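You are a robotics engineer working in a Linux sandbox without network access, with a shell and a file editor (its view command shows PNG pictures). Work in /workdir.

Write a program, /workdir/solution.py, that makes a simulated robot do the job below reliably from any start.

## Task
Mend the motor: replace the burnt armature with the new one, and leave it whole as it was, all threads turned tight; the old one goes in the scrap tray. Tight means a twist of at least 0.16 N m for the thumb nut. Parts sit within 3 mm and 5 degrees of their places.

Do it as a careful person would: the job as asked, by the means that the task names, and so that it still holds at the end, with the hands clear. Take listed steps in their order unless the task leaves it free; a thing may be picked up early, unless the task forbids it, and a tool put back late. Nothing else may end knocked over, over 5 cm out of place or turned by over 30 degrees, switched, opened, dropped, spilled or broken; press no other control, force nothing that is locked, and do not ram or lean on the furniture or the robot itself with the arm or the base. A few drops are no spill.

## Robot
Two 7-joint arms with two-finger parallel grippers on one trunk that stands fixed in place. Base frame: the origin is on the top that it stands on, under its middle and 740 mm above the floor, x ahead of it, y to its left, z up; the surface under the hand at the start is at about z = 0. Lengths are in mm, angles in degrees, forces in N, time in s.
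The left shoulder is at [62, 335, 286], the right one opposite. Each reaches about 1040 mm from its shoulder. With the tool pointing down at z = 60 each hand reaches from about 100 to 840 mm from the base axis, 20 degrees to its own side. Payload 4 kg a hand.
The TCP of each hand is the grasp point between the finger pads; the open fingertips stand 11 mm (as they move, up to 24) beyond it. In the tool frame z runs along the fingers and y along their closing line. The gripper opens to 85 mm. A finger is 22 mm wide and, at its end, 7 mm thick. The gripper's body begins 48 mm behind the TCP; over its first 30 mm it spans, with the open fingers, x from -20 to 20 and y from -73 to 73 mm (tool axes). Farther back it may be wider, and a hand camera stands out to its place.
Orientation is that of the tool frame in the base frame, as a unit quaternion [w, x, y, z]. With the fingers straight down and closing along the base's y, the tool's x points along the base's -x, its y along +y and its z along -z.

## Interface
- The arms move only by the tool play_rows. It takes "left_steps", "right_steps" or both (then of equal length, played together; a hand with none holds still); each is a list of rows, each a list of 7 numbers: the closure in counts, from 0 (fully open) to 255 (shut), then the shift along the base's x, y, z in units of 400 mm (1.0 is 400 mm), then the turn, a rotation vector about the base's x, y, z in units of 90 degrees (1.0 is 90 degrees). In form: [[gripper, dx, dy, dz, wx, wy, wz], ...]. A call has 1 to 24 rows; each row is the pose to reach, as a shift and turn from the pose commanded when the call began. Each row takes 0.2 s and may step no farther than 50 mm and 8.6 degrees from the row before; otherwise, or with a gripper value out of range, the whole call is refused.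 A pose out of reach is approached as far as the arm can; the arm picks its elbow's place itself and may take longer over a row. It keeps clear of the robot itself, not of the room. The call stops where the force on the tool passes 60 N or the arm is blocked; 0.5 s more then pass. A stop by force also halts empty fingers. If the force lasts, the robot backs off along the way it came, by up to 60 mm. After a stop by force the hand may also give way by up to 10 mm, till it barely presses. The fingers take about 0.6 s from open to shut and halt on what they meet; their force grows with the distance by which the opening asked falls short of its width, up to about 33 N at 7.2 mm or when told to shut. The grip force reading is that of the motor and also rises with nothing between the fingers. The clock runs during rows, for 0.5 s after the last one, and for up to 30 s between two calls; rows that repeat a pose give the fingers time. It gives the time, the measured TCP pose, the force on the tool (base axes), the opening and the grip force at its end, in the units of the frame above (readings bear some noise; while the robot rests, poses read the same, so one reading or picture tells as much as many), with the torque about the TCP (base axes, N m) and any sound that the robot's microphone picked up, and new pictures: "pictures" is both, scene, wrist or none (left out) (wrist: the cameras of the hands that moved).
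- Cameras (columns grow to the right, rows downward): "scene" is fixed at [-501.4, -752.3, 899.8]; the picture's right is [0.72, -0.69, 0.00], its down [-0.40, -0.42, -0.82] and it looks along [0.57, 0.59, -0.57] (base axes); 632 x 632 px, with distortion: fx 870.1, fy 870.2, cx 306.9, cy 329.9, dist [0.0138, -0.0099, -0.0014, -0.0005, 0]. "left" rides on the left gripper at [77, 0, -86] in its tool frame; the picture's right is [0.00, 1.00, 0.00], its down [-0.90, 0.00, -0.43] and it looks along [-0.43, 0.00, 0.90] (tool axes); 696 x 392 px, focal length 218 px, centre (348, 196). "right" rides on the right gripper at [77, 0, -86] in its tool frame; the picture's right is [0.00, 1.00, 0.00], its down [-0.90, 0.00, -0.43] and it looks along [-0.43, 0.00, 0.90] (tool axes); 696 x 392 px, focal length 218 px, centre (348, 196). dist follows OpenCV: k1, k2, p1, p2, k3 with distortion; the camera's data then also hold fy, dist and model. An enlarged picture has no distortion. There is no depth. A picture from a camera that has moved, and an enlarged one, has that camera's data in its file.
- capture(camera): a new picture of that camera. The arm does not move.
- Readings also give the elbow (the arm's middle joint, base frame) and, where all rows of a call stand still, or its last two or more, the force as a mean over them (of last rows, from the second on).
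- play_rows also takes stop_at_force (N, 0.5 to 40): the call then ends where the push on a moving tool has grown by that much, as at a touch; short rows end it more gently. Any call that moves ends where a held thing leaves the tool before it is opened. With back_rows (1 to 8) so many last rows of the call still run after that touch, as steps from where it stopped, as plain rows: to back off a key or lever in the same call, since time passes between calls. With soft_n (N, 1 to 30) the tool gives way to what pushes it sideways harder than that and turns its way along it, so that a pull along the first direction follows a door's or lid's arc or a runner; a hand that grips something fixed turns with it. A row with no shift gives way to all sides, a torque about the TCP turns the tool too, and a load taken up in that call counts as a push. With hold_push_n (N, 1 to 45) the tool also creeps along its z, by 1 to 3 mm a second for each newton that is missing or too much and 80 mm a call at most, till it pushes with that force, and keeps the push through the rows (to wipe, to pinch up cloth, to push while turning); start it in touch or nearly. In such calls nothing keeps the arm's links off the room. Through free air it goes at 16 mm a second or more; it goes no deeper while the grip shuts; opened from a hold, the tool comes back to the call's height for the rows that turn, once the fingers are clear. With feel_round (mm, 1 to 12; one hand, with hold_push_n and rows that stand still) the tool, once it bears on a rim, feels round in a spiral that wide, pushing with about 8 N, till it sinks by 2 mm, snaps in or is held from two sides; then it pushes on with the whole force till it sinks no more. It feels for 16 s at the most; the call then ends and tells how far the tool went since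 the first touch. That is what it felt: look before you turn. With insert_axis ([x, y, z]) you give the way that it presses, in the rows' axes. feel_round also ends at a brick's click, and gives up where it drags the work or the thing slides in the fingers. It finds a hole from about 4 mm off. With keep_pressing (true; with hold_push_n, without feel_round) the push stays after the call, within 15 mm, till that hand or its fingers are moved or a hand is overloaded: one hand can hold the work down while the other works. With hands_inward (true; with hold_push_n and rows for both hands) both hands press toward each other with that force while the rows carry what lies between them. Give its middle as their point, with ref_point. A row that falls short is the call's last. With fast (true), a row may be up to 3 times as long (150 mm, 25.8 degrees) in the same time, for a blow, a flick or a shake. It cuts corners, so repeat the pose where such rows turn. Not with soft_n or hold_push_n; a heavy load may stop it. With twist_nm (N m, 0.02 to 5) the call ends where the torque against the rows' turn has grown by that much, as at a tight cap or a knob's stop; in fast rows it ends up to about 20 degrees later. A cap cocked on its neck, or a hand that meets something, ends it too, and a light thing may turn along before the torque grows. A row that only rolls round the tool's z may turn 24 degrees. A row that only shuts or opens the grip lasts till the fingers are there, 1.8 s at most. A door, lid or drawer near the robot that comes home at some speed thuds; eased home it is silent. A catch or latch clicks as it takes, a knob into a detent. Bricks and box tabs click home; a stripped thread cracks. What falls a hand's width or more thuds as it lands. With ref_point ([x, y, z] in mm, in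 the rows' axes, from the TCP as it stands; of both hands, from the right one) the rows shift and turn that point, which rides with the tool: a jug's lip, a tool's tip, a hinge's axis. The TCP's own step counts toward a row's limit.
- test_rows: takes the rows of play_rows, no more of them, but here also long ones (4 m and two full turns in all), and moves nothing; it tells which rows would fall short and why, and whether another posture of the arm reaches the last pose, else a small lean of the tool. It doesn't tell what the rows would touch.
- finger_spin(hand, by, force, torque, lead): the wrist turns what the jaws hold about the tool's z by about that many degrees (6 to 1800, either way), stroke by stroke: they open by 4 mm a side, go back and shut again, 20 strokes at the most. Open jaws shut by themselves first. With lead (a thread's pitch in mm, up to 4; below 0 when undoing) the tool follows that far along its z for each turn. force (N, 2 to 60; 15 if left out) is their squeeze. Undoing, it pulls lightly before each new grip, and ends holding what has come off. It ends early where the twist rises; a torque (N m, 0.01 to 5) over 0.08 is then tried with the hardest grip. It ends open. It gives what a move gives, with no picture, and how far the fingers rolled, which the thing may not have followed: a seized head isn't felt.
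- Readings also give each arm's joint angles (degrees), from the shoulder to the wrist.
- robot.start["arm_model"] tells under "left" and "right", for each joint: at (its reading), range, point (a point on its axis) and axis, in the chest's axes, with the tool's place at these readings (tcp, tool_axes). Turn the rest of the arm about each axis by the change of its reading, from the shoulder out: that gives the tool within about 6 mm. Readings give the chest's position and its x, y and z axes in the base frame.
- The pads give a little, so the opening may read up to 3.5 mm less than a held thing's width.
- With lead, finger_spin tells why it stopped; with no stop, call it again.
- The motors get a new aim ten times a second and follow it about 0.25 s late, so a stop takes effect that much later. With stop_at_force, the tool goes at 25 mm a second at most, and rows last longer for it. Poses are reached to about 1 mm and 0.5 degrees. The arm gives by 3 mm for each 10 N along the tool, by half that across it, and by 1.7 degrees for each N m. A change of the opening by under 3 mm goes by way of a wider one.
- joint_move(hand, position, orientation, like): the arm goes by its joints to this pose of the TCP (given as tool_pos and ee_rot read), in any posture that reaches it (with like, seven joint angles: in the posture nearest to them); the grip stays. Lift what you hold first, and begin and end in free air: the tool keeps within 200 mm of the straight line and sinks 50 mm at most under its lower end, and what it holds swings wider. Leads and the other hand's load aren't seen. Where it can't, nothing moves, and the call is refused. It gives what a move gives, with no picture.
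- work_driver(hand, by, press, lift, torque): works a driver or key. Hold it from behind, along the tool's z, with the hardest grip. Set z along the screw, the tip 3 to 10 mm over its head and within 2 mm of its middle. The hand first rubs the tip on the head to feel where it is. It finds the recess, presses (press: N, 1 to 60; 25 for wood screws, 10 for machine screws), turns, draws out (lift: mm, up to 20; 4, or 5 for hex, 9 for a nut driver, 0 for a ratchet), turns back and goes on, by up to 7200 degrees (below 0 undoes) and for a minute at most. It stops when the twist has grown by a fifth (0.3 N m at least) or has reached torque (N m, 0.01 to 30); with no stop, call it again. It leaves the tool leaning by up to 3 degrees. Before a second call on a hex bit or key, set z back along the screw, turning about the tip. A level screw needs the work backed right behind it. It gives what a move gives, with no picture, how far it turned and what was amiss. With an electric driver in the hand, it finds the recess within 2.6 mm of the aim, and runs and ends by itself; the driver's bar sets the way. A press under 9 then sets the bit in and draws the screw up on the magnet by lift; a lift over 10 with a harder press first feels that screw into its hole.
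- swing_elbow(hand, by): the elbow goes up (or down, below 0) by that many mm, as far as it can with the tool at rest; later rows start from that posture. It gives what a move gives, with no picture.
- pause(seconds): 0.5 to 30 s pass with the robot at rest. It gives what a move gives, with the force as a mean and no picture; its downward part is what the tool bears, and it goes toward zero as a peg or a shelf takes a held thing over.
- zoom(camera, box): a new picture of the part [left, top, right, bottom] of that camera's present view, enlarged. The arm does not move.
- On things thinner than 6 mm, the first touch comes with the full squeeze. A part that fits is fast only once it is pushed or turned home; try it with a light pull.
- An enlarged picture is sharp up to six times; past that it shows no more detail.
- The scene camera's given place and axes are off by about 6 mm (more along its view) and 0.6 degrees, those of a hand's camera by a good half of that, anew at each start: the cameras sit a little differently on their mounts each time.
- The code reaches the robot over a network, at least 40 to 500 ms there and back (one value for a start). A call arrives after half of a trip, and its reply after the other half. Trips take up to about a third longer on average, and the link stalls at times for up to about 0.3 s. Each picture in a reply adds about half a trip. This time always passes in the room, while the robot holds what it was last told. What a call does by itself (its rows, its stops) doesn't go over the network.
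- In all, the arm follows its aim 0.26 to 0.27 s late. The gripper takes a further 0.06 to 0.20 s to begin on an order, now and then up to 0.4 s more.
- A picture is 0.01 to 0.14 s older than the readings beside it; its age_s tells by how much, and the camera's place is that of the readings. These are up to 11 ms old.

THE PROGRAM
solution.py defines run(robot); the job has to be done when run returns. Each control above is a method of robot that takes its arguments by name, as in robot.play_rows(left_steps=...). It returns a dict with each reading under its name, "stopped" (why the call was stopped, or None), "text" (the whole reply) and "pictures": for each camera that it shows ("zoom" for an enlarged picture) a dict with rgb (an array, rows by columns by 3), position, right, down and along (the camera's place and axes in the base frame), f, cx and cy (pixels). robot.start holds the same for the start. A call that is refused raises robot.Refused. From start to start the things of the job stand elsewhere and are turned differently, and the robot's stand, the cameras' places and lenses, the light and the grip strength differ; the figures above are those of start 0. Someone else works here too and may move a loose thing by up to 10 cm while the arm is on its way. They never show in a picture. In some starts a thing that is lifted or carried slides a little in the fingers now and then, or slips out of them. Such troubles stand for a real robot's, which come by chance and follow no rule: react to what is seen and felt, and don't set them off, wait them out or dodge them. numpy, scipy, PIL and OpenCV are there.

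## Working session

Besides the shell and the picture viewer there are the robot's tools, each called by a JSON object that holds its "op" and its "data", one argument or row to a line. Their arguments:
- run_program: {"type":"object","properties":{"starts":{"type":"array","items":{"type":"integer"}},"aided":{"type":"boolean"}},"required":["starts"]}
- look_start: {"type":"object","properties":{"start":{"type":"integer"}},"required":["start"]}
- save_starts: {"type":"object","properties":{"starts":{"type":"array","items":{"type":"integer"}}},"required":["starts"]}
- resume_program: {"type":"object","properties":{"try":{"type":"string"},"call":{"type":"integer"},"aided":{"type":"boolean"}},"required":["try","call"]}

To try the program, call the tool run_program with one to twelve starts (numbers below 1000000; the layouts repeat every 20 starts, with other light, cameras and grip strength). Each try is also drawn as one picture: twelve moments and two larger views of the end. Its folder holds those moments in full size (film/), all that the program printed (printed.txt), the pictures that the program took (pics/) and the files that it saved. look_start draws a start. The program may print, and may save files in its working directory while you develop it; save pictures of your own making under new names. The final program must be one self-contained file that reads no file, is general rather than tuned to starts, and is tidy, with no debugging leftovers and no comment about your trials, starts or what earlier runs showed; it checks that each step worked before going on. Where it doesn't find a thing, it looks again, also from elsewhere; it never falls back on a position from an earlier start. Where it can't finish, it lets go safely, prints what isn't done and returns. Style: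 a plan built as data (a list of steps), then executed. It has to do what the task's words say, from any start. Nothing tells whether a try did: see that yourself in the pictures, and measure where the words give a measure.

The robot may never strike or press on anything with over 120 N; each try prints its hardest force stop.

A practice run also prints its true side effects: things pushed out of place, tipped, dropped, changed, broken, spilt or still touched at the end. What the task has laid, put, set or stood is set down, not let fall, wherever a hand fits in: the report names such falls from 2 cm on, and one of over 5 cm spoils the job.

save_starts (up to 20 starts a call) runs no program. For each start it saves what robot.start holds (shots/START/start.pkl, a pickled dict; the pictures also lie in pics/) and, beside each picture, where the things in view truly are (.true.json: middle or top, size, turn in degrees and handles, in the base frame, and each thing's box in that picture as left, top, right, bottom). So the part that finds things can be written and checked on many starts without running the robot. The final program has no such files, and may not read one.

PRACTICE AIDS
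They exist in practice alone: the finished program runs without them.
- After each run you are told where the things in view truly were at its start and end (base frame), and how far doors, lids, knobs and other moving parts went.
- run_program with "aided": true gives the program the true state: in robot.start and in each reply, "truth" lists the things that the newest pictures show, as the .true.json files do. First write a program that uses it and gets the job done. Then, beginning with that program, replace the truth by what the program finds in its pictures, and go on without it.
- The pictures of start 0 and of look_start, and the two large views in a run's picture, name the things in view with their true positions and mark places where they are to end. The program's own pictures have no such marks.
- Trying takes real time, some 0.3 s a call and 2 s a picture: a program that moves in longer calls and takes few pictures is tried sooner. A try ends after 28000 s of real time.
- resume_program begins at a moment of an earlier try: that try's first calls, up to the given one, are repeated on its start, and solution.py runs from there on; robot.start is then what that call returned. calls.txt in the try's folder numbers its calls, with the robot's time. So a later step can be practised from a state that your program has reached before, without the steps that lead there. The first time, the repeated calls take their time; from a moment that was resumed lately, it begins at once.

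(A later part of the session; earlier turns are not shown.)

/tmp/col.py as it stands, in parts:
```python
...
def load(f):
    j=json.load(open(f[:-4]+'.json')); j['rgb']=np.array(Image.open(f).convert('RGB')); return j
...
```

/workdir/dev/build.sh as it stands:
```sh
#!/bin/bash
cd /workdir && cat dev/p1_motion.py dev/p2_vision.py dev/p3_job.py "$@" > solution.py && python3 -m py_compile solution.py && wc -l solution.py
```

```bash
cd /workdir && cat dev/hook.py dev/t_slip.py dev/s.sh dev/h.py; ls runs | tail -30
```

```text
# ---- dev hook ----
import pickle as _pk, sys as _sys, functools as _ft
_LOG = open("log.txt", "w"); _ST = {"n": 0, "t": 0, "views": [], "truth": {}}
def _log(*a):
    print("%4d %6.1f" % (_ST["n"], _ST["t"]), *a, file=_LOG, flush=True)
def _r(a, k=1): return np.round(np.asarray(a, float), k).tolist()
_call0 = Link.call
_NAMES = ("thumb nut", "end bracket", "burnt armature", "new armature", "scrap tray", "motor leaflet")
def _call(self, control, **k):
    r = _call0(self, control, **k); _ST["n"] += 1; _ST["t"] = r.get("time", _ST["t"])
    side = k.get("hand") or k.get("camera") or ("left" if "left_steps" in k else "right")
    if control != "zoom":
        g = lambda n: r.get(f"{side}_{n}")
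        ex = [l[:170] for l in r["text"].split("\n") if l and not l.startswith(("left_", "right_", "chest", "time", "stopped")) and "allow a turn" not in l]
        _log("   ", control[:5], side[0], len(k.get(side + "_steps", [])), {a: b for a, b in k.items() if a in ("stop_at_force", "twist_nm", "feel_round", "hold_push_n")} or "", g("tool_pos"), "F", g("contact_force"), "T", g("torque"), "gap", g("finger_gap"), g("gripper_force"), "J", _r(g("joint angles"), 0), (r["stopped"] or "")[:90], ex or "")
    for t in r.get("truth", []) or []:
        if t["name"] in _NAMES and "centre" in t:
            _log("        T", t["name"], t["centre"], t["yaw"], t["tilt"])
    return r
Link.call = _call
_view0 = View.__init__
def _view(self, picture, arm):
    _view0(self, picture, arm)
    _ST["views"].append((_ST["n"], arm.side, arm.pos, arm.turn.as_quat(), arm.mount.copy())); _pk.dump(_ST["views"], open("views.pkl", "wb"))
    _log("    view", len(_ST["views"]) - 1)
View.__init__ = _view
def _wrapf(name):
    f = globals()[name]
    def g(*a, **k):
        r = f(*a, **k)
        if _sys._getframe(1).f_code.co_name not in ("<genexpr>", "fit_mount", "fit_askew", "fit", "agreement", "<listcomp>"): _log("   >", name, [_r(x, 2) for x in r if x is not None])
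        return r
    globals()[name] = g
for _n in ("search", "search_heights", "refine", "fit_mount"): _wrapf(_n)
def _wrapm(name):
    f = getattr(Job, name)
    @_ft.wraps(f)
    def g(self, *a, **k):
        _log("==", name, [getattr(x, "name", getattr(x, "side", "")) for x in a])
        try: return f(self, *a, **k)
        except Exception as e:
            _log("!!", name, repr(e)); raise
    setattr(Job, name, g)
for _n, _f in list(vars(Job).items()):
    if callable(_f) and not isinstance(_f, staticmethod) and _n not in ("__init__", "use", "outlooks", "surveys", "guesses", "plan", "grips", "check_hold", "regrip"): _wrapm(_n)
_KN = {v: k for k, v in globals().items() if isinstance(v, Kind)}
_askew0 = Kind.fit_askew
def _askew(self, views, pose):
    r = _askew0(self, views, pose); _log("   > askew", _KN[self], _r(r)); return r
Kind.fit_askew = _askew
_agree0 = Kind.agreement
def _agree(self, views, pose):
    r = _agree0(self, views, pose); _log("   > agree", _KN[self], _r(pose), round(r, 2)); return r
Kind.agreement = _agree
_push0 = Job.pushes
def _push(self, part):
    r = list(_push0(self, part))
    if r: b = min(r, key=lambda p: p[0]); _log("   push", round(b[0], 1), b[1].side, b[2], b[3], _r(b[4]), _r(b[5]))
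    return r
Job.pushes = _push
_find0 = Job.find
def _find(self, part):
    _find0(self, part); _log("   found", part.name, _KN[part.kind], _r(part.pose))
Job.find = _find
def _save_state(job):
    b = job.bench
    _pk.dump({"arms": {a.side: {k: v for k, v in vars(a).items() if k != "link"} for a in (job.left, job.right)},
              "bench": {k: getattr(b, k) for k in ("heights", "motor", "tray")},
              "parts": [{**{k: v for k, v in vars(p).items() if k not in ("kinds", "tint")}, "kind": _KN[p.kind], "holder": p.holder and p.holder.side} for p in b.parts]},
             open("state_%d.pkl" % _ST["n"], "wb"))
def _load_state(robot, f):
    st = _pk.load(open(f, "rb")); job = Job.__new__(Job); job.link = Link(robot); job.bench = Bench()
    for side, d in st["arms"].items():
        a = Arm.__new__(Arm); vars(a).update(d); a.link = job.link; setattr(job, side, a)
    vars(job.bench).update(st["bench"])
    if job.bench.heights.shape != job.bench.cells.shape[:2]: job.bench.heights = np.zeros(job.bench.cells.shape[:2])
    for p, d in zip(job.bench.parts, st["parts"]):
        vars(p).update(d); p.barred = []; p.kind = globals()[d["kind"]]; p.holder = d["holder"] and getattr(job, d["holder"])
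    job.link.call("pause", seconds=0.5)
    return job
_carry0 = carry_out
def carry_out(robot, name, action, mend):
    _log("#### STEP", name)
    if getattr(mend, "__self__", None) is not None and _ST["n"]: _save_state(mend.__self__)
    return _carry0(robot, name, action, mend)
def _truth(job, name, near=None, cams=("right", "scene")):
    tr = [t for c in cams for t in job.link.call("capture", camera=c).get("truth", []) if name in t["name"] and "centre" in t]
    if near is not None: tr.sort(key=lambda t: apart(t["centre"], near))
    return tr and (tr[0]["centre"], tr[0]["yaw"], tr[0]["tilt"])

import random as _rnd
_SL = {"at": None, "done": set(), "rng": None, "what": ""}
_lift0 = Job.lift
def _lift(self, arm, part, pull):
    if _SL["rng"] is None: _SL["rng"] = _rnd.Random(str(self.link.robot.start["left_tool_pos"]))
    key = (part.name, part.pose[Z] > 10)
    if key not in _SL["done"] and _SL["rng"].random() < _P:
        _SL["at"] = _ST["t"] + _SL["rng"].uniform(1.0, 4.0); _SL["what"] = key; _SL["part"] = part
    return _lift0(self, arm, part, pull)
Job.lift = _lift
_P = 0.6
_play0 = Arm.play
def _play(self, poses, **o):
    if _SL["at"] is not None and _SL["part"].holder is not self and _SL["part"].holder is None: _SL["at"] = None
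    if _SL["at"] is not None and _SL["part"].holder is self and poses[0][0] == 0:
        t, before = _ST["t"] + 0.4, self.aim
        for i, (g, p, q) in enumerate(poses[:24]):
            t += max(0.2, np.linalg.norm(p - before) / 25 if "stop_at_force" in o else 0); before = p
            if t > _SL["at"]:
                poses = list(poses) + [poses[-1]] * max(0, i + 5 - len(poses))
                poses = [(_SL["part"].kind.width + 9 if i <= k < i + 3 else g, p, q) for k, (g, p, q) in enumerate(poses)]
                _SL["at"] = None; _SL["done"].add(_SL["what"])
                _log("## SLIP", _SL["what"], _r(p))
                try: return _play0(self, poses, **o)
                finally:
                    self.opening = 0
                    self.link.robot.pause(seconds=1.0)
                    tr = self.link.robot.capture(camera=self.side).get("truth", []) + self.link.robot.capture(camera="scene").get("truth", [])
                    nm = _SL["what"][0].split()[-1] if "nut" in _SL["what"][0] else _SL["what"][0]
                    print("SLIP", _SL["what"], _r(p, 0), sorted({(tuple(int(v) for v in t["centre"]), t["tilt"]) for t in tr if nm in t["name"] and "centre" in t}))
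    return _play0(self, poses, **o)
Arm.play = _play
#!/bin/bash
# s.sh run from to truth-regex : compact log
W=220 /workdir/dev/show.sh $1 $2 $3 "$4" | sed -E 's/ J \[[^]]*\]//; s/ T \[[^]]*\]//' | awk '{ if ($0 ~ / T (new|thumb|end|burnt|scrap|motor)/) { k=$5 $6 $7 $8 $9 $10; if (k in seen) next; seen[k]=1 }; print }' | grep -vE "== (take|reach_round|approach|back_off) " | awk '{ if ($0 ~ /!!/) { if (e) next; e=1 } else e=0; print }' | cut -c1-${C:-150}
import sys,re; sys.path.insert(0,'/workdir/dev')
from lab import *
def cands(run,pt,after):
    out=[]
    for v in runviews('/workdir/runs/'+run):
        if v.n<after: continue
        u=v.project(np.array(pt,float)); h,w=v.rgb.shape[:2]
        if 30<u[0]<w-30 and 30<u[1]<h-30: out.append((v.scale(np.array(pt,float)),v))
    return [v for s,v in sorted(out,key=lambda t:-t[0])]
def crop(v,pt,r=24,S=300,items=()):
    u=v.project(np.array(pt,float))+.5; k=v.scale(np.array(pt,float))*r
    im=draw(v,[],1).transform((S,S),Image.EXTENT,(u[0]-k,u[1]-k,u[0]+k,u[1]+k),Image.BICUBIC); d=ImageDraw.Draw(im)
    for pose,edges in items:
        for a,b in (v.project(placed(pose,edges[:,:3]))+.5-u+k)*S/(2*k): d.ellipse([a-1,b-1,a+.6,b+.6],fill=(255,0,255))
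    d.text((2,2),str(v.n),fill=(255,255,0))
    return im
def plainrun(run):
    """views of a run without the hook; mount refitted from the gauge pictures"""
    fs=sorted(glob.glob(f'/workdir/runs/{run}/pics/*zoom.png')); A=FakeArm(); vs={int(f[-12:-9]):mkview(f,A) for f in fs}
    for n,v in vs.items(): v.n=n
    g=list(vs.values())[8:13]; pose,_=search_heights(list(vs.values())[:3],MOTOR,BENCH_MIDDLE,BENCH_REACH,2.0,np.arange(0,180,4))
    A.mount,_,ag=fit_mount(g,MOTOR,pose_at(at_height(pose,0),pose[YAW])); return vs
041_start103
041_start104
041_start105
041_start106
041_start107
041_start108
041_start109
042_start100
042_start101
042_start102
042_start104
042_start105
043_start110
043_start111
043_start112
043_start113
043_start114
043_start115
044_start115
045_start110
046_start75
047_start113
048_start116
048_start117
048_start118
048_start119
048_start120
048_start121
048_start122
048_start123
```

```bash
cd /workdir && dev/build.sh dev/hook.py dev/t_slip.py
```

```text
1543 solution.py
```

{"op": "run_program", "data": {
  "starts": [117,118,119,120,123],
  "aided": true
}}

```text
start 117: the program ran to its end; ended at 1459 s after 493 calls; force stops 0; side effects: none; picture: runs/049_start117/film.png
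truly, at the start (base frame, mm): new armature middle [121.0, -12.0, 59.0], turned 2.0 degrees; end bracket middle [200.0, 40.0, 129.0], turned -90.0 degrees; thumb nut middle [200.0, 76.0, 139.0], turned -90.0 degrees; thumb nut middle [200.0, 4.0, 139.0], turned -90.0 degrees; burnt armature middle [200.0, 40.0, 75.0], turned -90.0 degrees; scrap tray top [189.0, 229.0, 4.0], turned -95.0 degrees; motor leaflet middle [507.0, 70.0, 133.0], turned -74.0 degrees; drill motor middle [350.0, 405.0, 53.0], turned 90.0 degrees; wooden armature block middle [210.0, -115.0, 14.0], turned -90.0 degrees; planet carrier middle [270.0, 365.0, 28.0], turned 140.0 degrees; thrust washer middle [270.0, 445.0, 27.0], turned 90.0 degrees; gearbox leaflet middle [549.0, 580.0, 133.0], turned -90.0 degrees; wooden parts board middle [270.0, 405.0, 28.0], turned -90.0 degrees; output spindle middle [190.0, 445.0, 43.0], turned 90.0 degrees; planet carrier middle [190.0, 365.0, 28.0], turned 115.0 degrees; scrap tray middle [189.0, 229.0, 14.0], turned -95.0 degrees
truly, at the end (base frame, mm): 
SLIP ('first nut', np.True_) [200.0, 3.0, 190.0] [((200, 4, 145), 0), ((200, 76, 139), 0)]
lay the first nut aside: the first nut has slipped out of the fingers
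lay the second nut aside: what the right hand held has slipped out
SLIP ('end bracket', np.True_) [209.0, 32.0, 187.0] [((411, -1, 7), 180)]
lay the end bracket aside: the end bracket has slipped out of the fingers
put the end bracket on: the hand met something at the end bracket
put the end bracket on: the end bracket had to be pushed clear first
put the end bracket on: the hand met something at the end bracket
put the end bracket on: the end bracket had to be pushed clear first
put the end bracket on: the end bracket had to be pushed clear first
put the end bracket on: the hand met something at the end bracket
put the end bracket on: the end bracket had to be pushed clear first
put the end bracket on: the hand met something at the end bracket
put the end bracket on: the end bracket had to be pushed clear first
put the end bracket on: the end bracket had to be pushed clear first
put the end bracket on: the hand met something at the end bracket
put the end bracket on: the end bracket had to be pushed clear first
Not done: put the end bracket on; set the first nut on its stud; tighten the first nut; set the second nut on its stud; tighten the second nut; take the hands away

start 118: the program ran to its end; ended at 1586 s after 661 calls; force stops 0; side effects: none; picture: runs/049_start118/film.png
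truly, at the start (base frame, mm): new armature middle [291.0, -125.0, 59.0], turned -44.0 degrees; end bracket middle [200.0, -60.0, 129.0], turned -90.0 degrees; thumb nut middle [200.0, -24.0, 139.0], turned -90.0 degrees; thumb nut middle [200.0, -96.0, 139.0], turned -90.0 degrees; burnt armature middle [200.0, -60.0, 75.0], turned -90.0 degrees; scrap tray top [208.0, 78.0, 4.0], turned -86.0 degrees; motor leaflet middle [469.0, -36.0, 133.0], turned -86.0 degrees; drill motor middle [350.0, 305.0, 53.0], turned 90.0 degrees; wooden armature block middle [210.0, -215.0, 14.0], turned -90.0 degrees; planet carrier middle [270.0, 265.0, 28.0], turned 140.0 degrees; scrap tray middle [208.0, 78.0, 14.0], turned -86.0 degrees
truly, at the end (base frame, mm): new armature middle [200.0, -60.0, 75.0], turned 179.0 degrees; end bracket middle [200.0, -59.0, 129.0], turned -90.0 degrees; thumb nut middle [200.0, -24.0, 139.0], turned 86.0 degrees; thumb nut middle [200.0, -96.0, 139.0], turned 19.0 degrees; burnt armature middle [205.0, 88.0, 21.0], turned -99.0 degrees; scrap tray top [208.0, 78.0, 4.0], turned -86.0 degrees; gearbox leaflet middle [549.0, 480.0, 133.0], turned -90.0 degrees; drill motor middle [350.0, 305.0, 53.0], turned 90.0 degrees; thrust washer middle [270.0, 345.0, 27.0], turned 90.0 degrees; planet carrier middle [270.0, 265.0, 28.0], turned 140.0 degrees; wooden parts board middle [270.0, 305.0, 28.0], turned -90.0 degrees; output spindle middle [190.0, 345.0, 43.0], turned 90.0 degrees
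SLIP ('first nut', np.True_) [201.0, -96.0, 190.0] [((200, -96, 145), 0), ((200, -24, 139), 0)]
unscrew the first nut: the first nut has slipped out of the fingers
SLIP ('second nut', np.True_) [200.0, -24.0, 190.0] [((200, -24, 145), 0), ((299, 0, 7), 0)]
unscrew the second nut: the second nut has slipped out of the fingers
SLIP ('new armature', np.False_) [220.0, -74.0, 274.0] [((202, -149, 17), 90)]
put the new armature in: the new armature has slipped out of the fingers
put the new armature in: the hand met something at the new armature
put the new armature in: the new armature had to be pushed clear first
put the new armature in: the new armature had to be pushed clear first
SLIP ('end bracket', np.False_) [349.0, -296.0, 187.0] [((351, -293, 7), 0)]
put the end bracket on: the end bracket has slipped out of the fingers
SLIP ('second nut', np.False_) [197.0, 52.0, 190.0] [((197, 53, 11), 0), ((200, -96, 139), 0)]
set the second nut on its stud: the second nut has slipped out of the fingers
The motor is mended.

start 119: the program ran to its end; ended at 1068 s after 452 calls; force stops 0; side effects: none; picture: runs/049_start119/film.png
truly, at the start (base frame, mm): new armature middle [141.0, -110.0, 59.0], turned -23.0 degrees; end bracket middle [200.0, 40.0, 129.0], turned -90.0 degrees; thumb nut middle [200.0, 76.0, 139.0], turned -90.0 degrees; thumb nut middle [200.0, 4.0, 139.0], turned -90.0 degrees; burnt armature middle [200.0, 40.0, 75.0], turned -90.0 degrees; scrap tray top [317.0, 101.0, 4.0], turned 162.0 degrees; drill motor middle [350.0, 405.0, 53.0], turned 90.0 degrees; motor leaflet middle [525.0, 76.0, 133.0], turned -95.0 degrees; planet carrier middle [270.0, 365.0, 28.0], turned 140.0 degrees; gearbox leaflet middle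 [549.0, 580.0, 133.0], turned -90.0 degrees; thrust washer middle [270.0, 445.0, 27.0], turned 90.0 degrees; wooden parts board middle [270.0, 405.0, 28.0], turned -90.0 degrees; wooden armature block middle [210.0, -115.0, 14.0], turned -90.0 degrees; planet carrier middle [190.0, 365.0, 28.0], turned 115.0 degrees; output spindle middle [190.0, 445.0, 43.0], turned 90.0 degrees; scrap tray middle [317.0, 101.0, 14.0], turned 162.0 degrees
truly, at the end (base frame, mm): new armature middle [200.0, 40.0, 75.0], turned -23.0 degrees; end bracket middle [99.0, 257.0, 7.0], turned 92.0 degrees; thumb nut middle [290.0, -122.0, 7.0], turned 179.0 degrees; thumb nut middle [305.0, -65.0, 7.0], turned 3.0 degrees; burnt armature middle [317.0, 92.0, 21.0], turned -4.0 degrees; scrap tray top [317.0, 101.0, 4.0], turned 162.0 degrees; drill motor middle [350.0, 405.0, 53.0], turned 90.0 degrees; gearbox leaflet middle [549.0, 580.0, 133.0], turned -90.0 degrees; planet carrier middle [270.0, 365.0, 28.0], turned 140.0 degrees; thrust washer middle [270.0, 445.0, 27.0], turned 90.0 degrees; wooden parts board middle [270.0, 405.0, 28.0], turned -90.0 degrees; output spindle middle [190.0, 445.0, 43.0], turned 90.0 degrees; motor leaflet middle [525.0, 76.0, 133.0], turned -95.0 degrees; planet carrier middle [190.0, 365.0, 28.0], turned 115.0 degrees
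SLIP ('second nut', np.True_) [200.0, 77.0, 173.0] [((200, 76, 145), 0), ((305, -65, 7), 0)]
SLIP ('end bracket', np.True_) [200.0, 39.0, 160.0] [((200, 40, 129), 0)]
lay the end bracket aside: the end bracket has slipped out of the fingers
SLIP ('burnt armature', np.True_) [200.0, 41.0, 195.0] [((200, 40, 75), 0)]
put the burnt armature in the tray: the burnt armature has slipped out of the fingers
SLIP ('new armature', np.False_) [145.0, -100.0, 274.0] [((140, -110, 59), 0)]
put the new armature in: the new armature has slipped out of the fingers
SLIP ('end bracket', np.False_) [201.0, 101.0, 187.0] [((191, 262, 7), 180)]
put the end bracket on: the end bracket has slipped out of the fingers
put the end bracket on: the end bracket had to be pushed clear first
put the end bracket on: the right arm fell short of its aim
put the end bracket on: the right arm fell short of its aim
put the end bracket on: the end bracket had to be pushed clear first
put the end bracket on: the right arm fell short of its aim
put the end bracket on: the right arm fell short of its aim
put the end bracket on: the right arm fell short of its aim
put the end bracket on: the right arm fell short of its aim
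put the end bracket on: the right arm fell short of its aim
put the end bracket on: the right arm fell short of its aim
put the end bracket on: the right arm fell short of its aim
Not done: put the end bracket on; set the first nut on its stud; tighten the first nut; set the second nut on its stud; tighten the second nut; take the hands away

start 120: the program ran to its end; ended at 1281 s after 585 calls; force stops 0; side effects: none; picture: runs/049_start120/film.png
truly, at the start (base frame, mm): new armature middle [124.0, -171.0, 59.0], turned 141.0 degrees; end bracket middle [200.0, -60.0, 129.0], turned -90.0 degrees; thumb nut middle [200.0, -24.0, 139.0], turned -90.0 degrees; thumb nut middle [200.0, -96.0, 139.0], turned -90.0 degrees; burnt armature middle [200.0, -60.0, 75.0], turned -90.0 degrees; scrap tray top [188.0, 103.0, 4.0], turned 69.0 degrees; motor leaflet middle [511.0, -104.0, 133.0], turned -88.0 degrees; drill motor middle [350.0, 305.0, 53.0], turned 90.0 degrees; planet carrier middle [270.0, 265.0, 28.0], turned 140.0 degrees; scrap tray middle [188.0, 103.0, 14.0], turned 69.0 degrees; wooden armature block middle [210.0, -215.0, 14.0], turned -90.0 degrees; planet carrier middle [190.0, 265.0, 28.0], turned 115.0 degrees; wooden parts board middle [270.0, 305.0, 28.0], turned -90.0 degrees; thrust washer middle [270.0, 345.0, 27.0], turned 90.0 degrees; output spindle middle [190.0, 345.0, 43.0], turned 90.0 degrees
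truly, at the end (base frame, mm): new armature middle [200.0, -60.0, 75.0], turned 172.0 degrees; end bracket middle [200.0, -59.0, 129.0], turned -90.0 degrees; thumb nut middle [200.0, -24.0, 139.0], turned 56.0 degrees; thumb nut middle [200.0, -96.0, 139.0], turned 32.0 degrees; burnt armature middle [193.0, 93.0, 21.0], turned 70.0 degrees; scrap tray top [188.0, 103.0, 4.0], turned 69.0 degrees; gearbox leaflet middle [549.0, 480.0, 133.0], turned -90.0 degrees; drill motor middle [350.0, 305.0, 53.0], turned 90.0 degrees; thrust washer middle [270.0, 345.0, 27.0], turned 90.0 degrees; motor leaflet middle [511.0, -104.0, 133.0], turned -88.0 degrees; planet carrier middle [270.0, 265.0, 28.0], turned 140.0 degrees; wooden parts board middle [270.0, 305.0, 28.0], turned -90.0 degrees; ring gear middle [335.0, 605.0, 22.0], turned 90.0 degrees; output spindle middle [190.0, 345.0, 43.0], turned 90.0 degrees
SLIP ('first nut', np.True_) [200.0, -96.0, 172.0] [((200, -96, 145), 0), ((200, -24, 139), 0)]
SLIP ('new armature', np.False_) [124.0, -172.0, 251.0] [((120, -170, 59), 0)]
put the new armature in: the new armature has slipped out of the fingers
SLIP ('first nut', np.False_) [310.0, 40.0, 121.0] [((309, 39, 7), 0), ((325, -10, 7), 0)]
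set the first nut on its stud: the first nut has slipped out of the fingers
set the second nut on its stud: the second nut is not where it was
SLIP ('second nut', np.False_) [348.0, 41.0, 190.0] [((200, -96, 139), 0), ((384, 144, 7), 180)]
set the second nut on its stud: the second nut has slipped out of the fingers
The motor is mended.

start 123: the program ran to its end; ended at 1421 s after 486 calls; force stops 0; side effects: none; picture: runs/049_start123/film.png
truly, at the start (base frame, mm): new armature middle [115.0, -124.0, 59.0], turned -126.0 degrees; end bracket middle [200.0, 40.0, 129.0], turned -90.0 degrees; thumb nut middle [200.0, 76.0, 139.0], turned -90.0 degrees; thumb nut middle [200.0, 4.0, 139.0], turned -90.0 degrees; burnt armature middle [200.0, 40.0, 75.0], turned -90.0 degrees; scrap tray top [223.0, 179.0, 4.0], turned -82.0 degrees; motor leaflet middle [528.0, -16.0, 133.0], turned -90.0 degrees; drill motor middle [350.0, 405.0, 53.0], turned 90.0 degrees; scrap tray middle [223.0, 179.0, 14.0], turned -82.0 degrees; planet carrier middle [270.0, 365.0, 28.0], turned 140.0 degrees; planet carrier middle [190.0, 365.0, 28.0], turned 115.0 degrees; wooden armature block middle [210.0, -115.0, 14.0], turned -90.0 degrees
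truly, at the end (base frame, mm): new armature middle [35.0, -128.0, 17.0], turned -85.0 degrees; end bracket middle [320.0, -49.0, 7.0], turned -132.0 degrees; thumb nut middle [337.0, 69.0, 7.0], turned 42.0 degrees; thumb nut middle [290.0, -140.0, 7.0], turned -65.0 degrees; burnt armature middle [233.0, 178.0, 21.0], turned 98.0 degrees; scrap tray top [223.0, 179.0, 4.0], turned -82.0 degrees; drill motor middle [350.0, 405.0, 53.0], turned 90.0 degrees; gearbox leaflet middle [548.0, 580.0, 133.0], turned -90.0 degrees; planet carrier middle [270.0, 365.0, 28.0], turned 140.0 degrees; thrust washer middle [270.0, 445.0, 27.0], turned 90.0 degrees; wooden parts board middle [270.0, 405.0, 28.0], turned -90.0 degrees; output spindle middle [190.0, 445.0, 43.0], turned 90.0 degrees; planet carrier middle [190.0, 365.0, 28.0], turned 115.0 degrees
SLIP ('first nut', np.True_) [200.0, 4.0, 173.0] [((200, 4, 145), 0), ((200, 76, 139), 0)]
SLIP ('second nut', np.True_) [202.0, 76.0, 190.0] [((202, 77, 147), 13), ((290, -140, 7), 0)]
lay the second nut aside: the second nut has slipped out of the fingers
lay the second nut aside: the second nut has slipped out of the fingers
SLIP ('end bracket', np.True_) [200.0, 40.0, 164.0] [((200, 40, 129), 0)]
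lay the end bracket aside: the end bracket has slipped out of the fingers
put the new armature in: what the left hand held has slipped out
put the new armature in: the right arm fell short of its aim
put the new armature in: the right arm fell short of its aim
put the new armature in: the right arm fell short of its aim
put the new armature in: the right arm fell short of its aim
put the new armature in: the right arm fell short of its aim
put the new armature in: the right arm fell short of its aim
put the new armature in: the right arm fell short of its aim
put the new armature in: the right arm fell short of its aim
put the new armature in: the right arm fell short of its aim
put the new armature in: the right arm fell short of its aim
put the new armature in: the right arm fell short of its aim
Not done: put the new armature in; put the end bracket on; set the first nut on its stud; tighten the first nut; set the second nut on its stud; tighten the second nut; take the hands away
```

```bash
cd /workdir; cat dev/show.sh; grep -n "fell short" runs/049_start123/log.txt | head -3; grep -n "fell short" runs/049_start119/log.txt | head -3; grep -n "met something" runs/049_start117/log.txt | head -3
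```

```text
#!/bin/bash
# show.sh run from to [truth-name-regex]
awk -v a=$2 -v b=$3 '$1>=a && $1<=b' /workdir/runs/$1/log.txt | awk -v k="${4:-XXXX}" '!/ T (scrap|new|burnt|end|thumb|motor)/ || $0 ~ (" T (" k ")")' | grep -vE "view [0-9]|> search \[|== (sight|carry|let_go) " | sed -E 's/\{.(stop_at_force|twist_nm).: ([0-9.]+)\}/\2/; s/\.0([],])/\1/g; s/ +/ /g; s/play_ //' | cut -c1-${W:-210}
2451: 285  783.6 !! find Setback('the right arm fell short of its aim')
2452: 285  783.6 !! recover Setback('the right arm fell short of its aim')
2615: 304  847.8 !! find Setback('the right arm fell short of its aim')
3113: 351  866.7 !! push_clear Setback('the right arm fell short of its aim')
3114: 351  866.7 !! take Setback('the right arm fell short of its aim')
3115: 351  866.7 !! roll_over Setback('the right arm fell short of its aim')
2303: 262  707.7 !! descend Setback('the hand met something at the end bracket')
2304: 262  707.7 !! reach_round Setback('the hand met something at the end bracket')
2305: 262  707.7 !! take Setback('the hand met something at the end bracket')
```

```bash
cd /workdir && C=230 dev/s.sh 049_start123 255 290 "new" | grep -v "> agree" | head -70; grep "^ 28[3-5]" runs/049_start123/log.txt | grep play
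```

```text
 255 698.1 T new armature [115, -124, 59] -126.0 0
 255 698.1 == descend ['left', 'new armature', '']
 256 701.5 l 10 6.0 [115.4, -124.2, 111.2] F [0.9, 0, -0.2] gap 38.1 0.0 
 258 703.3 l 1 [115.3, -122.9, 111.2] F [0.3, -0.3, -0.9] gap 38.1 0.0 
 259 704.3 l 1 [115.4, -124, 112.5] F [-1.3, -0.5, 0.3] gap 38.1 0.1 
 260 705.6 l 1 [115.4, -124.1, 112.4] F [1.2, -0.6, -0.2] gap 26.2 0.1 
 260 705.6 == shut_on ['left', 'new armature']
 261 707.0 l 1 [115.4, -124.1, 112.5] F [0.2, -0.6, 0.5] gap 22.5 33.2 
 261 707.0 == lift ['left', 'new armature', '']
 262 709.4 l 7 [114.2, -124.4, 263.3] F [-0.1, 0.5, -0.9] gap 0.0 27.6 stopped in row 7 (left hand): the held thing left the tool; the commanded pose is now the 
 262 709.4 T new armature [35, -128, 17] -85.0 90
 262 709.4 !! lift Setback('what the left hand held has slipped out')
 262 709.4 == recover []
 263 710.8 l 1 [114.2, -124.4, 262.8] F [-0.3, -0.3, -0.7] gap 35.0 0.0 
 264 712.1 l 2 [114.6, -123.6, 299.6] F [1.1, -0.3, 0] gap 35.0 0.1 
 264 712.1 == find ['new armature']
 265 713.9 l 5 [114.6, -124.9, 379.3] F [0.1, 0.9, 0.5] gap 35.0 0.0 
 266 718.0 joint l 0 [464, 401.6, 380.1] F [0.1, -0.4, -1.3] gap 35.0 0.0 
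 267 722.7 r 19 [174.6, -62.9, 299.7] F [-0.6, -0.8, 0.2] gap 84.4 0.1 
 269 726.3 r 11 [92.9, -41.4, 300.1] F [-0.2, 0.3, -0.9] gap 84.4 0.1 
 270 726.3 > askew ARMATURE [113.1, -130.8, -3.2, 164.2, 36.7, 4.9]
 270 726.3 > askew LYING [93.3, -95.8, 3.7, 37.7, -0.8, 32.9]
 271 730.5 r 5 [93.4, -42, 380.5] F [0.2, -1.1, 0] gap 84.4 0.0 
 272 733.7 joint r 0 [463.5, -401.3, 380.1] F [0.5, 0.2, 0] gap 84.4 0.0 
 273 736.9 r 10 [309.6, -249.6, 339.7] F [0.6, -0.1, -0.3] gap 84.4 0.0 
 275 740.7 r 8 [253.9, -50.6, 339.5] F [0.2, -0.4, 0.3] gap 84.4 0.0 
 277 743.9 r 9 [252.5, 149.4, 339.6] F [-0.3, 0.1, 0.4] gap 84.4 0.1 
 279 770.6 r 8 [80.4, 189.4, 299.8] F [0, 0.1, 0.1] gap 84.4 0.1 
 281 774.9 r 11 [295.6, 133.2, 300.8] F [0.2, -0.1, 0.2] gap 84.4 0.0 
 282 774.9 > askew ARMATURE [238.1, 324.2, 7.5, 165.5, 38.5, -0.6]
 282 774.9 > askew LYING [283.1, 438.1, -360.4, -0.9, -7.6, 102.8]
 283 780.2 r 12 [79, -40.4, 300.4] F [-0.4, 0, 0.4] gap 84.4 0.0 
 285 783.6 r 11 [2, -44, 300.4] F [0.3, 0.1, -1.5] gap 84.4 0.0 ["right hand out of reach, approached as far as the arm can: row 9 (row 9: the arm would meet the robot's 
 285 783.6 !! find Setback('the right arm fell short of its aim')
 285 783.6 == recover []
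 285 783.6 == find ['new armature']
 286 787.1 r 13 [176.6, -65.1, 298.9] F [-0.9, 0, -0.3] gap 84.4 0.1 
 288 790.7 r 11 [95.2, -42.9, 299.5] F [0.1, 0.3, -0.1] gap 84.4 0.1 
 289 790.7 > askew ARMATURE [85.3, -95.3, -11.3, -16.9, 8.1, 4.9]
 289 790.7 > askew LYING [90.7, -95, 1.2, 39.6, -10.9, 32.5]
 290 794.9 r 5 [94.5, -42.4, 379.8] F [0.2, -0.1, 0.8] gap 84.4 0.1 
 283  780.2     play_ r 12  [79.0, -40.4, 300.4] F [-0.4, 0.0, 0.4] T [0.03, 0.02, -0.01] gap 84.4 0.0 J [20.0, 0.0, -65.0, 108.0, 0.0, 72.0, -19.0]  
 285  783.6     play_ r 11  [2.0, -44.0, 300.4] F [0.3, 0.1, -1.5] T [0.03, -0.01, 0.0] gap 84.4 0.0 J [28.0, 2.0, -74.0, 107.0, 2.0, 72.0, 13.0]  ["right hand out of reach, approached as far as the arm can: row 9 (row 9: the arm would meet the robot's body; short by 5.0 mm and 3.0 degrees)"]
```

```bash
cd /workdir && dev/show.sh 049_start119 335 375 "XX" | grep -v "> agree" | head -90
```

```text
 335 807.4 r 8 [122.4, 186.4, 300.8] F [0.6, 0.2, -0.6] T [0, 0, 0] gap 85.3 0.1 J [61, 36, -44, 67, 24, 86, -53] 
 337 810.5 r 11 [222.7, 165, 301.5] F [-0.4, 0, 1.3] T [-0.02, 0.04, -0.02] gap 85.3 0.1 J [44, 40, -58, 66, 33, 90, 12] 
 338 810.5 > askew BRACKET [169.1, 265.4, 12.2, 81.7, 17.2, -33.7]
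 338 810.5 > askew BRACKET_FLIPPED [198.5, 251, 34, -21.2, -30.8, 8]
 339 814.1 r 5 [215.3, 144.2, 379.6] F [0.4, -0.1, 0.5] T [0.02, 0.02, -0.01] gap 85.3 0.1 J [45, 36, -58, 58, 30, 100, 15] 
 340 817.5 joint r 0 [463.7, -401.8, 380.4] F [-1.1, 0.4, 0.4] T [0.02, -0.04, -0.02] gap 85.3 0.0 J [-11, 13, -1, 78, 0, 89, 0] 
 341 820.2 r 10 [311.4, -250.6, 338.3] F [0.6, -0.2, -0.2] T [0.03, -0.03, -0.03] gap 85.3 0.1 J [3, -6, -13, 106, -1, 80, -15] 
 343 822.8 r 8 [252.6, -50, 339.8] F [0.4, -0.4, -0.1] T [-0.01, 0.01, -0.01] gap 85.3 0.1 J [24, 6, -35, 95, 4, 80, -60] 
 345 825.5 r 9 [253.8, 151.4, 338.9] F [-0.3, -0.2, 1] T [0, -0.05, 0.02] gap 85.3 0.1 J [51, 33, -33, 61, 17, 91, -80] 
 347 858.3 r 10 [78.1, 190.3, 298.3] F [-0.2, 0.6, -0.3] T [0, 0.02, -0.01] gap 85.3 0.2 J [65, 37, -46, 67, 25, 86, -53] 
 349 861.4 r 11 [174.4, 176.8, 300.6] F [-0.2, 0.4, 0.2] T [0, -0.03, 0.01] gap 85.3 0.1 J [49, 41, -60, 67, 34, 90, 11] 
 350 861.4 > askew BRACKET [139.2, 268.9, 4.5, 73.8, -0.6, -1]
 350 861.4 > askew BRACKET_FLIPPED [140.1, 268.4, 1.3, 73.8, 1.1, -4.9]
 350 861.4 found end bracket BRACKET_FLIPPED [139, 269, 0, 73.8, 0, 0]
 350 861.4 == seat ['end bracket']
 350 861.4 == roll_over ['end bracket']
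 350 861.4 == best_grip ['end bracket', '']
 350 861.4 == take ['end bracket']
 350 861.4 == best_grip ['end bracket']
 350 861.4 == push_clear ['end bracket']
 350 861.4 == pushes ['end bracket']
 350 861.4 push -47.7 right 330 -20 [115.3, 282.7, 26.7] [178.5, 246.2, 26.7]
 351 866.7 r 24 [149.7, 226.7, 278] F [0.3, -0.7, 0.2] T [0.03, 0, -0.01] gap 0.0 24.5 J [64, 49, -42, 45, 24, 100, -47] ['right hand out of reach, approached as far as the arm can: row 13 (row 13: the arm woul
 351 866.7 !! push_clear Setback('the right arm fell short of its aim')
 351 866.7 !! take Setback('the right arm fell short of its aim')
 351 866.7 !! roll_over Setback('the right arm fell short of its aim')
 351 866.7 !! seat Setback('the right arm fell short of its aim')
 351 866.7 == recover []
 351 866.7 == back_off []
 352 868.0 r 1 [149.7, 226.6, 277.9] F [0.6, 0, 0.6] T [0.03, 0, -0.03] gap 34.9 0.1 J [64, 49, -42, 46, 24, 100, -47] 
 353 869.2 r 3 [139.7, 162.7, 299.1] F [-0.5, -0.7, 0.5] T [0.02, 0.02, 0.01] gap 34.9 0.0 J [56, 33, -46, 72, 24, 84, -53] 
 353 869.2 == find ['end bracket']
 354 870.5 r 3 [78.1, 190.1, 299.6] F [-0.4, 0.9, 0.4] T [-0.04, 0.02, -0.03] gap 85.2 0.1 J [65, 36, -46, 67, 25, 86, -54] 
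 356 873.6 r 11 [178.1, 177.1, 298.4] F [0.4, 0.1, -1.1] T [0, -0.03, 0.03] gap 85.2 0.0 J [48, 42, -61, 67, 35, 90, 11] 
 357 873.6 > askew BRACKET [139.3, 268.8, 4.1, 73.8, -0.3, -0.9]
 357 873.6 > askew BRACKET_FLIPPED [140, 268.7, 0.7, 73.8, -0.2, -3.4]
 357 873.6 found end bracket BRACKET_FLIPPED [139.1, 268.9, 0, 73.8, 0, 0]
 357 873.6 == seat ['end bracket']
 357 873.6 == roll_over ['end bracket']
 357 873.6 == best_grip ['end bracket', '']
 357 873.6 == take ['end bracket']
 357 873.6 == best_grip ['end bracket']
 357 873.6 == push_clear ['end bracket']
 357 873.6 == pushes ['end bracket']
 357 873.6 push -40.1 right 315 -20 [114.8, 293.2, 26.7] [166.4, 241.6, 26.7]
 358 879.0 r 24 [153.3, 230.4, 275.3] F [0.9, 0.2, 0.3] T [0.01, 0.02, 0.01] gap 0.0 26.2 J [63, 49, -42, 47, 23, 98, -53] ['right hand out of reach, approached as far as the arm can: row 14 (row 14: the arm wo
 358 879.0 !! push_clear Setback('the right arm fell short of its aim')
 358 879.0 !! take Setback('the right arm fell short of its aim')
 358 879.0 !! roll_over Setback('the right arm fell short of its aim')
 358 879.0 !! seat Setback('the right arm fell short of its aim')
 358 879.0 == recover []
 358 879.0 == back_off []
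 359 880.3 r 1 [153.3, 230.4, 275.2] F [-0.3, -0.4, -0.1] T [0.02, 0, -0.02] gap 34.8 0.0 J [63, 49, -42, 47, 23, 98, -53] 
 360 881.9 r 4 [139.5, 163.4, 301.1] F [0.4, 0.8, 1.1] T [0, -0.02, 0.01] gap 34.8 0.1 J [56, 34, -45, 71, 23, 85, -59] 
 360 881.9 == find ['end bracket']
 361 883.7 r 3 [78.8, 187.9, 298.7] F [0, -0.7, 0] T [0, 0, 0.01] gap 85.1 0.0 J [64, 37, -47, 67, 26, 86, -54] 
 363 886.8 r 11 [177.8, 177.2, 300.9] F [-1, 0.1, -0.5] T [-0.01, -0.02, 0.02] gap 85.1 0.1 J [48, 42, -62, 66, 36, 90, 10] 
 364 886.8 > askew BRACKET [139, 268.9, 3.7, 73.8, -1.1, -0.5]
 364 886.8 > askew BRACKET_FLIPPED [139.3, 268.8, 0.1, 73.8, -0.2, -1.8]
 364 886.8 found end bracket BRACKET_FLIPPED [138.9, 268.8, 0, 73.8, 0, 0]
 364 886.8 == seat ['end bracket']
 364 886.8 == roll_over ['end bracket']
 364 886.8 == best_grip ['end bracket', '']
 364 886.8 == take ['end bracket']
 364 886.8 == best_grip ['end bracket']
 364 886.8 == push_clear ['end bracket']
 364 886.8 == pushes ['end bracket']
 364 886.8 push -30.2 right 300 -20 [189.8, 289.5, 26.7] [126.6, 253, 26.7]
 365 894.2 r 24 [189, 271.4, 222.2] F [-0.3, 0.4, -0.3] T [0, 0, -0.02] gap 0.0 27.2 J [55, 46, -33, 61, 8, 71, -113] 
 366 896.3 r 7 [189.6, 289.8, 190.6] F [0.3, 0.4, -0.1] T [0.02, -0.03, 0.02] gap 0.0 26.9 J [57, 43, -27, 73, 5, 53, -137] 
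 367 901.8 r 24 5.0 [190, 288, 94] F [0.1, -0.3, -0.5] T [0, 0.03, -0.01] gap 0.0 26.4 J [58, 50, -24, 80, 6, 40, -136] 
 368 905.8 r 17 5.0 [190.3, 289.2, 26.5] F [0, 0.3, -0.8] T [0.01, -0.01, -0.01] gap 0.0 26.5 J [58, 56, -24, 81, 8, 32, -135] 
 369 910.3 r 19 10.0 [127.8, 252.7, 27] F [-0.5, -0.4, -0.8] T [0, -0.04, 0] gap 0.0 27.0 J [63, 51, -21, 94, 6, 23, -140] 
 370 911.1 r 1 [131.6, 255.1, 27.3] F [0, 0.5, 0.1] T [-0.03, -0.02, -0.01] gap 0.0 26.2 J [63, 51, -22, 93, 6, 24, -140] 
 371 915.2 r 17 [131.6, 255.8, 191.7] F [0.2, 0.2, -0.2] T [0.02, -0.02, 0.03] gap 0.0 26.6 J [60, 37, -27, 84, 4, 46, -142] 
 371 915.2 !! take Setback('the end bracket had to be pushed clear first')
 371 915.2 !! roll_over Setback('the end bracket had to be pushed clear first')
 371 915.2 !! seat Setback('the end bracket had to be pushed clear first')
 371 915.2 == recover []
 371 915.2 == back_off []
 372 916.5 r 1 [131.8, 255.8, 191.5] F [-0.1, -0.9, 0.1] T [0.03, -0.01, 0.01] gap 34.9 0.0 J [60, 37, -27, 84, 4, 46, -142] 
 373 917.3 r 1 [132.6, 256.3, 221.4] F [0.2, -0.1, -1.3] T [0.04, 0.04, 0.02] gap 34.9 0.2 J [60, 35, -27, 82, 3, 51, -142] 
 374 919.2 r 6 [121.9, 166.5, 301.9] F [0.5, 0.1, 0.1] T [-0.01, 0.03, 0.03] gap 34.9 0.1 J [70, 28, -22, 72, 10, 81, -151] 
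 374 919.2 == find ['end bracket']
 375 923.9 r 20 [77.4, 190.3, 300.1] F [-0.3, -0.3, -0.3] T [-0.01, -0.02, 0] gap 85.3 0.0 J [64, 37, -48, 66, 27, 87, -55] 
```

```bash
cd /workdir && grep -h "out of reach" runs/049_start119/log.txt | sed -E 's/F \[.*J /J /' | cut -c1-330 | head -12; grep -h "out of reach" runs/0[34]*/log.txt | grep -o "(row [0-9]*: [^;]*" | sed -E 's/row [0-9]+: //' | sort | uniq -c; python3 -c "
import pickle
s=pickle.load(open('shots/0/start.pkl','rb'))
import pprint; pprint.pprint(s['arm_model'])
"
```

```text
 351  866.7     play_ r 24  [149.7, 226.7, 278.0] J [64.0, 49.0, -42.0, 45.0, 24.0, 100.0, -47.0]  ['right hand out of reach, approached as far as the arm can: row 13 (row 13: the arm would meet the other arm; short by 8.0 mm and 9.0 degrees)']
 358  879.0     play_ r 24  [153.3, 230.4, 275.3] J [63.0, 49.0, -42.0, 47.0, 23.0, 98.0, -53.0]  ['right hand out of reach, approached as far as the arm can: row 14 (row 14: the arm would meet the other arm; short by 8.0 mm and 7.0 degrees)']
 391  982.4     play_ r 7  [84.9, 226.0, 239.6] J [51.0, 41.0, -61.0, 83.0, 37.0, 63.0, -6.0]  ['right hand out of reach, approached as far as the arm can: row 5 (row 5: the arm would meet the other arm; short by 5.0 mm and 1.0 degrees)']
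 398  994.2     play_ r 7  [87.0, 229.7, 242.3] J [54.0, 39.0, -56.0, 83.0, 37.0, 62.0, -17.0]  ['right hand out of reach, approached as far as the arm can: row 5 (row 5: the arm would meet the other arm; short by 8.0 mm and 1.0 degrees)']
 405 1006.3     play_ r 7  [81.9, 218.7, 232.4] J [47.0, 42.0, -64.0, 85.0, 37.0, 61.0, 5.0]  ['right hand out of reach, approached as far as the arm can: row 6 (row 6: the arm would meet the other arm; short by 32.0 mm and 3.0 degrees)']
 412 1020.5     play_ r 24  [137.8, 221.4, 286.9] J [65.0, 47.0, -44.0, 49.0, 27.0, 98.0, -37.0]  ['right hand out of reach, approached as far as the arm can: row 12 (row 12: the arm would meet the other arm; short by 6.0 mm and 7.0 degrees)']
 419 1033.4     play_ r 24  [107.0, 199.1, 277.0] J [63.0, 44.0, -44.0, 58.0, 22.0, 93.0, -54.0]  ['right hand out of reach, approached as far as the arm can: row 14 (row 14: the arm would meet the other arm; short by 5.0 mm and 6.0 degrees)']
 426 1044.3     play_ r 7  [137.5, 252.7, 230.3] J [46.0, 48.0, -63.0, 76.0, 38.0, 65.0, 12.0]  ['right hand out of reach, approached as far as the arm can: row 6 (row 6: the arm would meet the other arm; short by 29.0 mm and 3.0 degrees)']
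 433 1059.2     play_ r 24  [101.6, 191.6, 266.0] J [62.0, 43.0, -42.0, 61.0, 18.0, 90.0, -62.0]  ['right hand out of reach, approached as far as the arm can: row 15 (row 15: the arm would meet the other arm; short by 7.0 mm and 7.0 degrees)']
      2 (joint 1 at its end (1 is at the shoulder)
     16 (the arm would meet the other arm
     22 (the arm would meet the robot's body
{'left': {'at': [26.78, 13.59, -16.98, 84.34, 3.92, 82.61, 136.19],
          'axis': [[0.0, 0.0, -1.0],
                   [0.4505, 0.8928, 0.0],
                   [0.2098, -0.1059, 0.972],
                   [0.6843, 0.726, -0.0686],
                   [0.7157, -0.6867, -0.1277],
                   [0.6923, 0.7217, -0.0008],
                   [0.0001, -0.0012, -1.0]],
          'point': [[60.0, 330.0, -128.3],
                    [62.4, 334.8, 0.0],
                    [109.4, 318.2, 204.5],
                    [149.2, 291.3, 409.5],
                    [294.0, 143.6, 383.3],
                    [369.7, 70.7, 369.7],
                    [369.6, 70.4, 202.3]],
          'range': [[-175.0, 175.0],
                    [-126.0, 126.0],
                    [-175.0, 175.0],
                    [2.0, 145.0],
                    [-175.0, 175.0],
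                    [-117.0, 117.0],
                    [-175.0, 175.0]],
          'slides': [False, False, False, False, False, False, False],
          'tcp': [369.6, 70.2, 60.2],
          'tool_axes': [[-1.0, 0.0, -0.0001],
                        [0.0, 1.0, -0.0012],
                        [0.0001, -0.0012, -1.0]]},
 'right': {'at': [107.32, -31.0, 61.16, 96.14, 27.17, 98.92, 134.53],
           'axis': [[0.0, 0.0, 1.0],
                    [-0.9547, -0.2977, 0.0],
                    [-0.1533, 0.4916, -0.8572],
                    [-0.684, 0.5732, 0.4511],
                    [-0.6927, -0.7043, -0.1554],
                    [-0.713, 0.7012, 0.0],
                    [-0.0002, -0.0003, 1.0]],
           'point': [[60.0, -330.0, -128.3],
                     [65.1, -328.4, 0.0],
                     [103.5, -429.9, 180.4],
                     [131.4, -529.7, 363.6],
                     [271.4, -379.2, 398.8],
                     [344.6, -304.5, 415.3],
                     [344.5, -304.4, 247.8]],
           'range': [[-175.0, 175.0],
                     [-126.0, 126.0],
                     [-175.0, 175.0],
                     [2.0, 145.0],
                     [-175.0, 175.0],
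                     [-117.0, 117.0],
                     [-175.0, 175.0]],
           'slides': [False, False, False, False, False, False, False],
           'tcp': [344.6, -304.3, 105.8],
           'tool_axes': [[-1.0, -0.0001, -0.0002],
                         [-0.0001, 1.0, 0.0003],
                         [0.0002, 0.0003, -1.0]]}}
```

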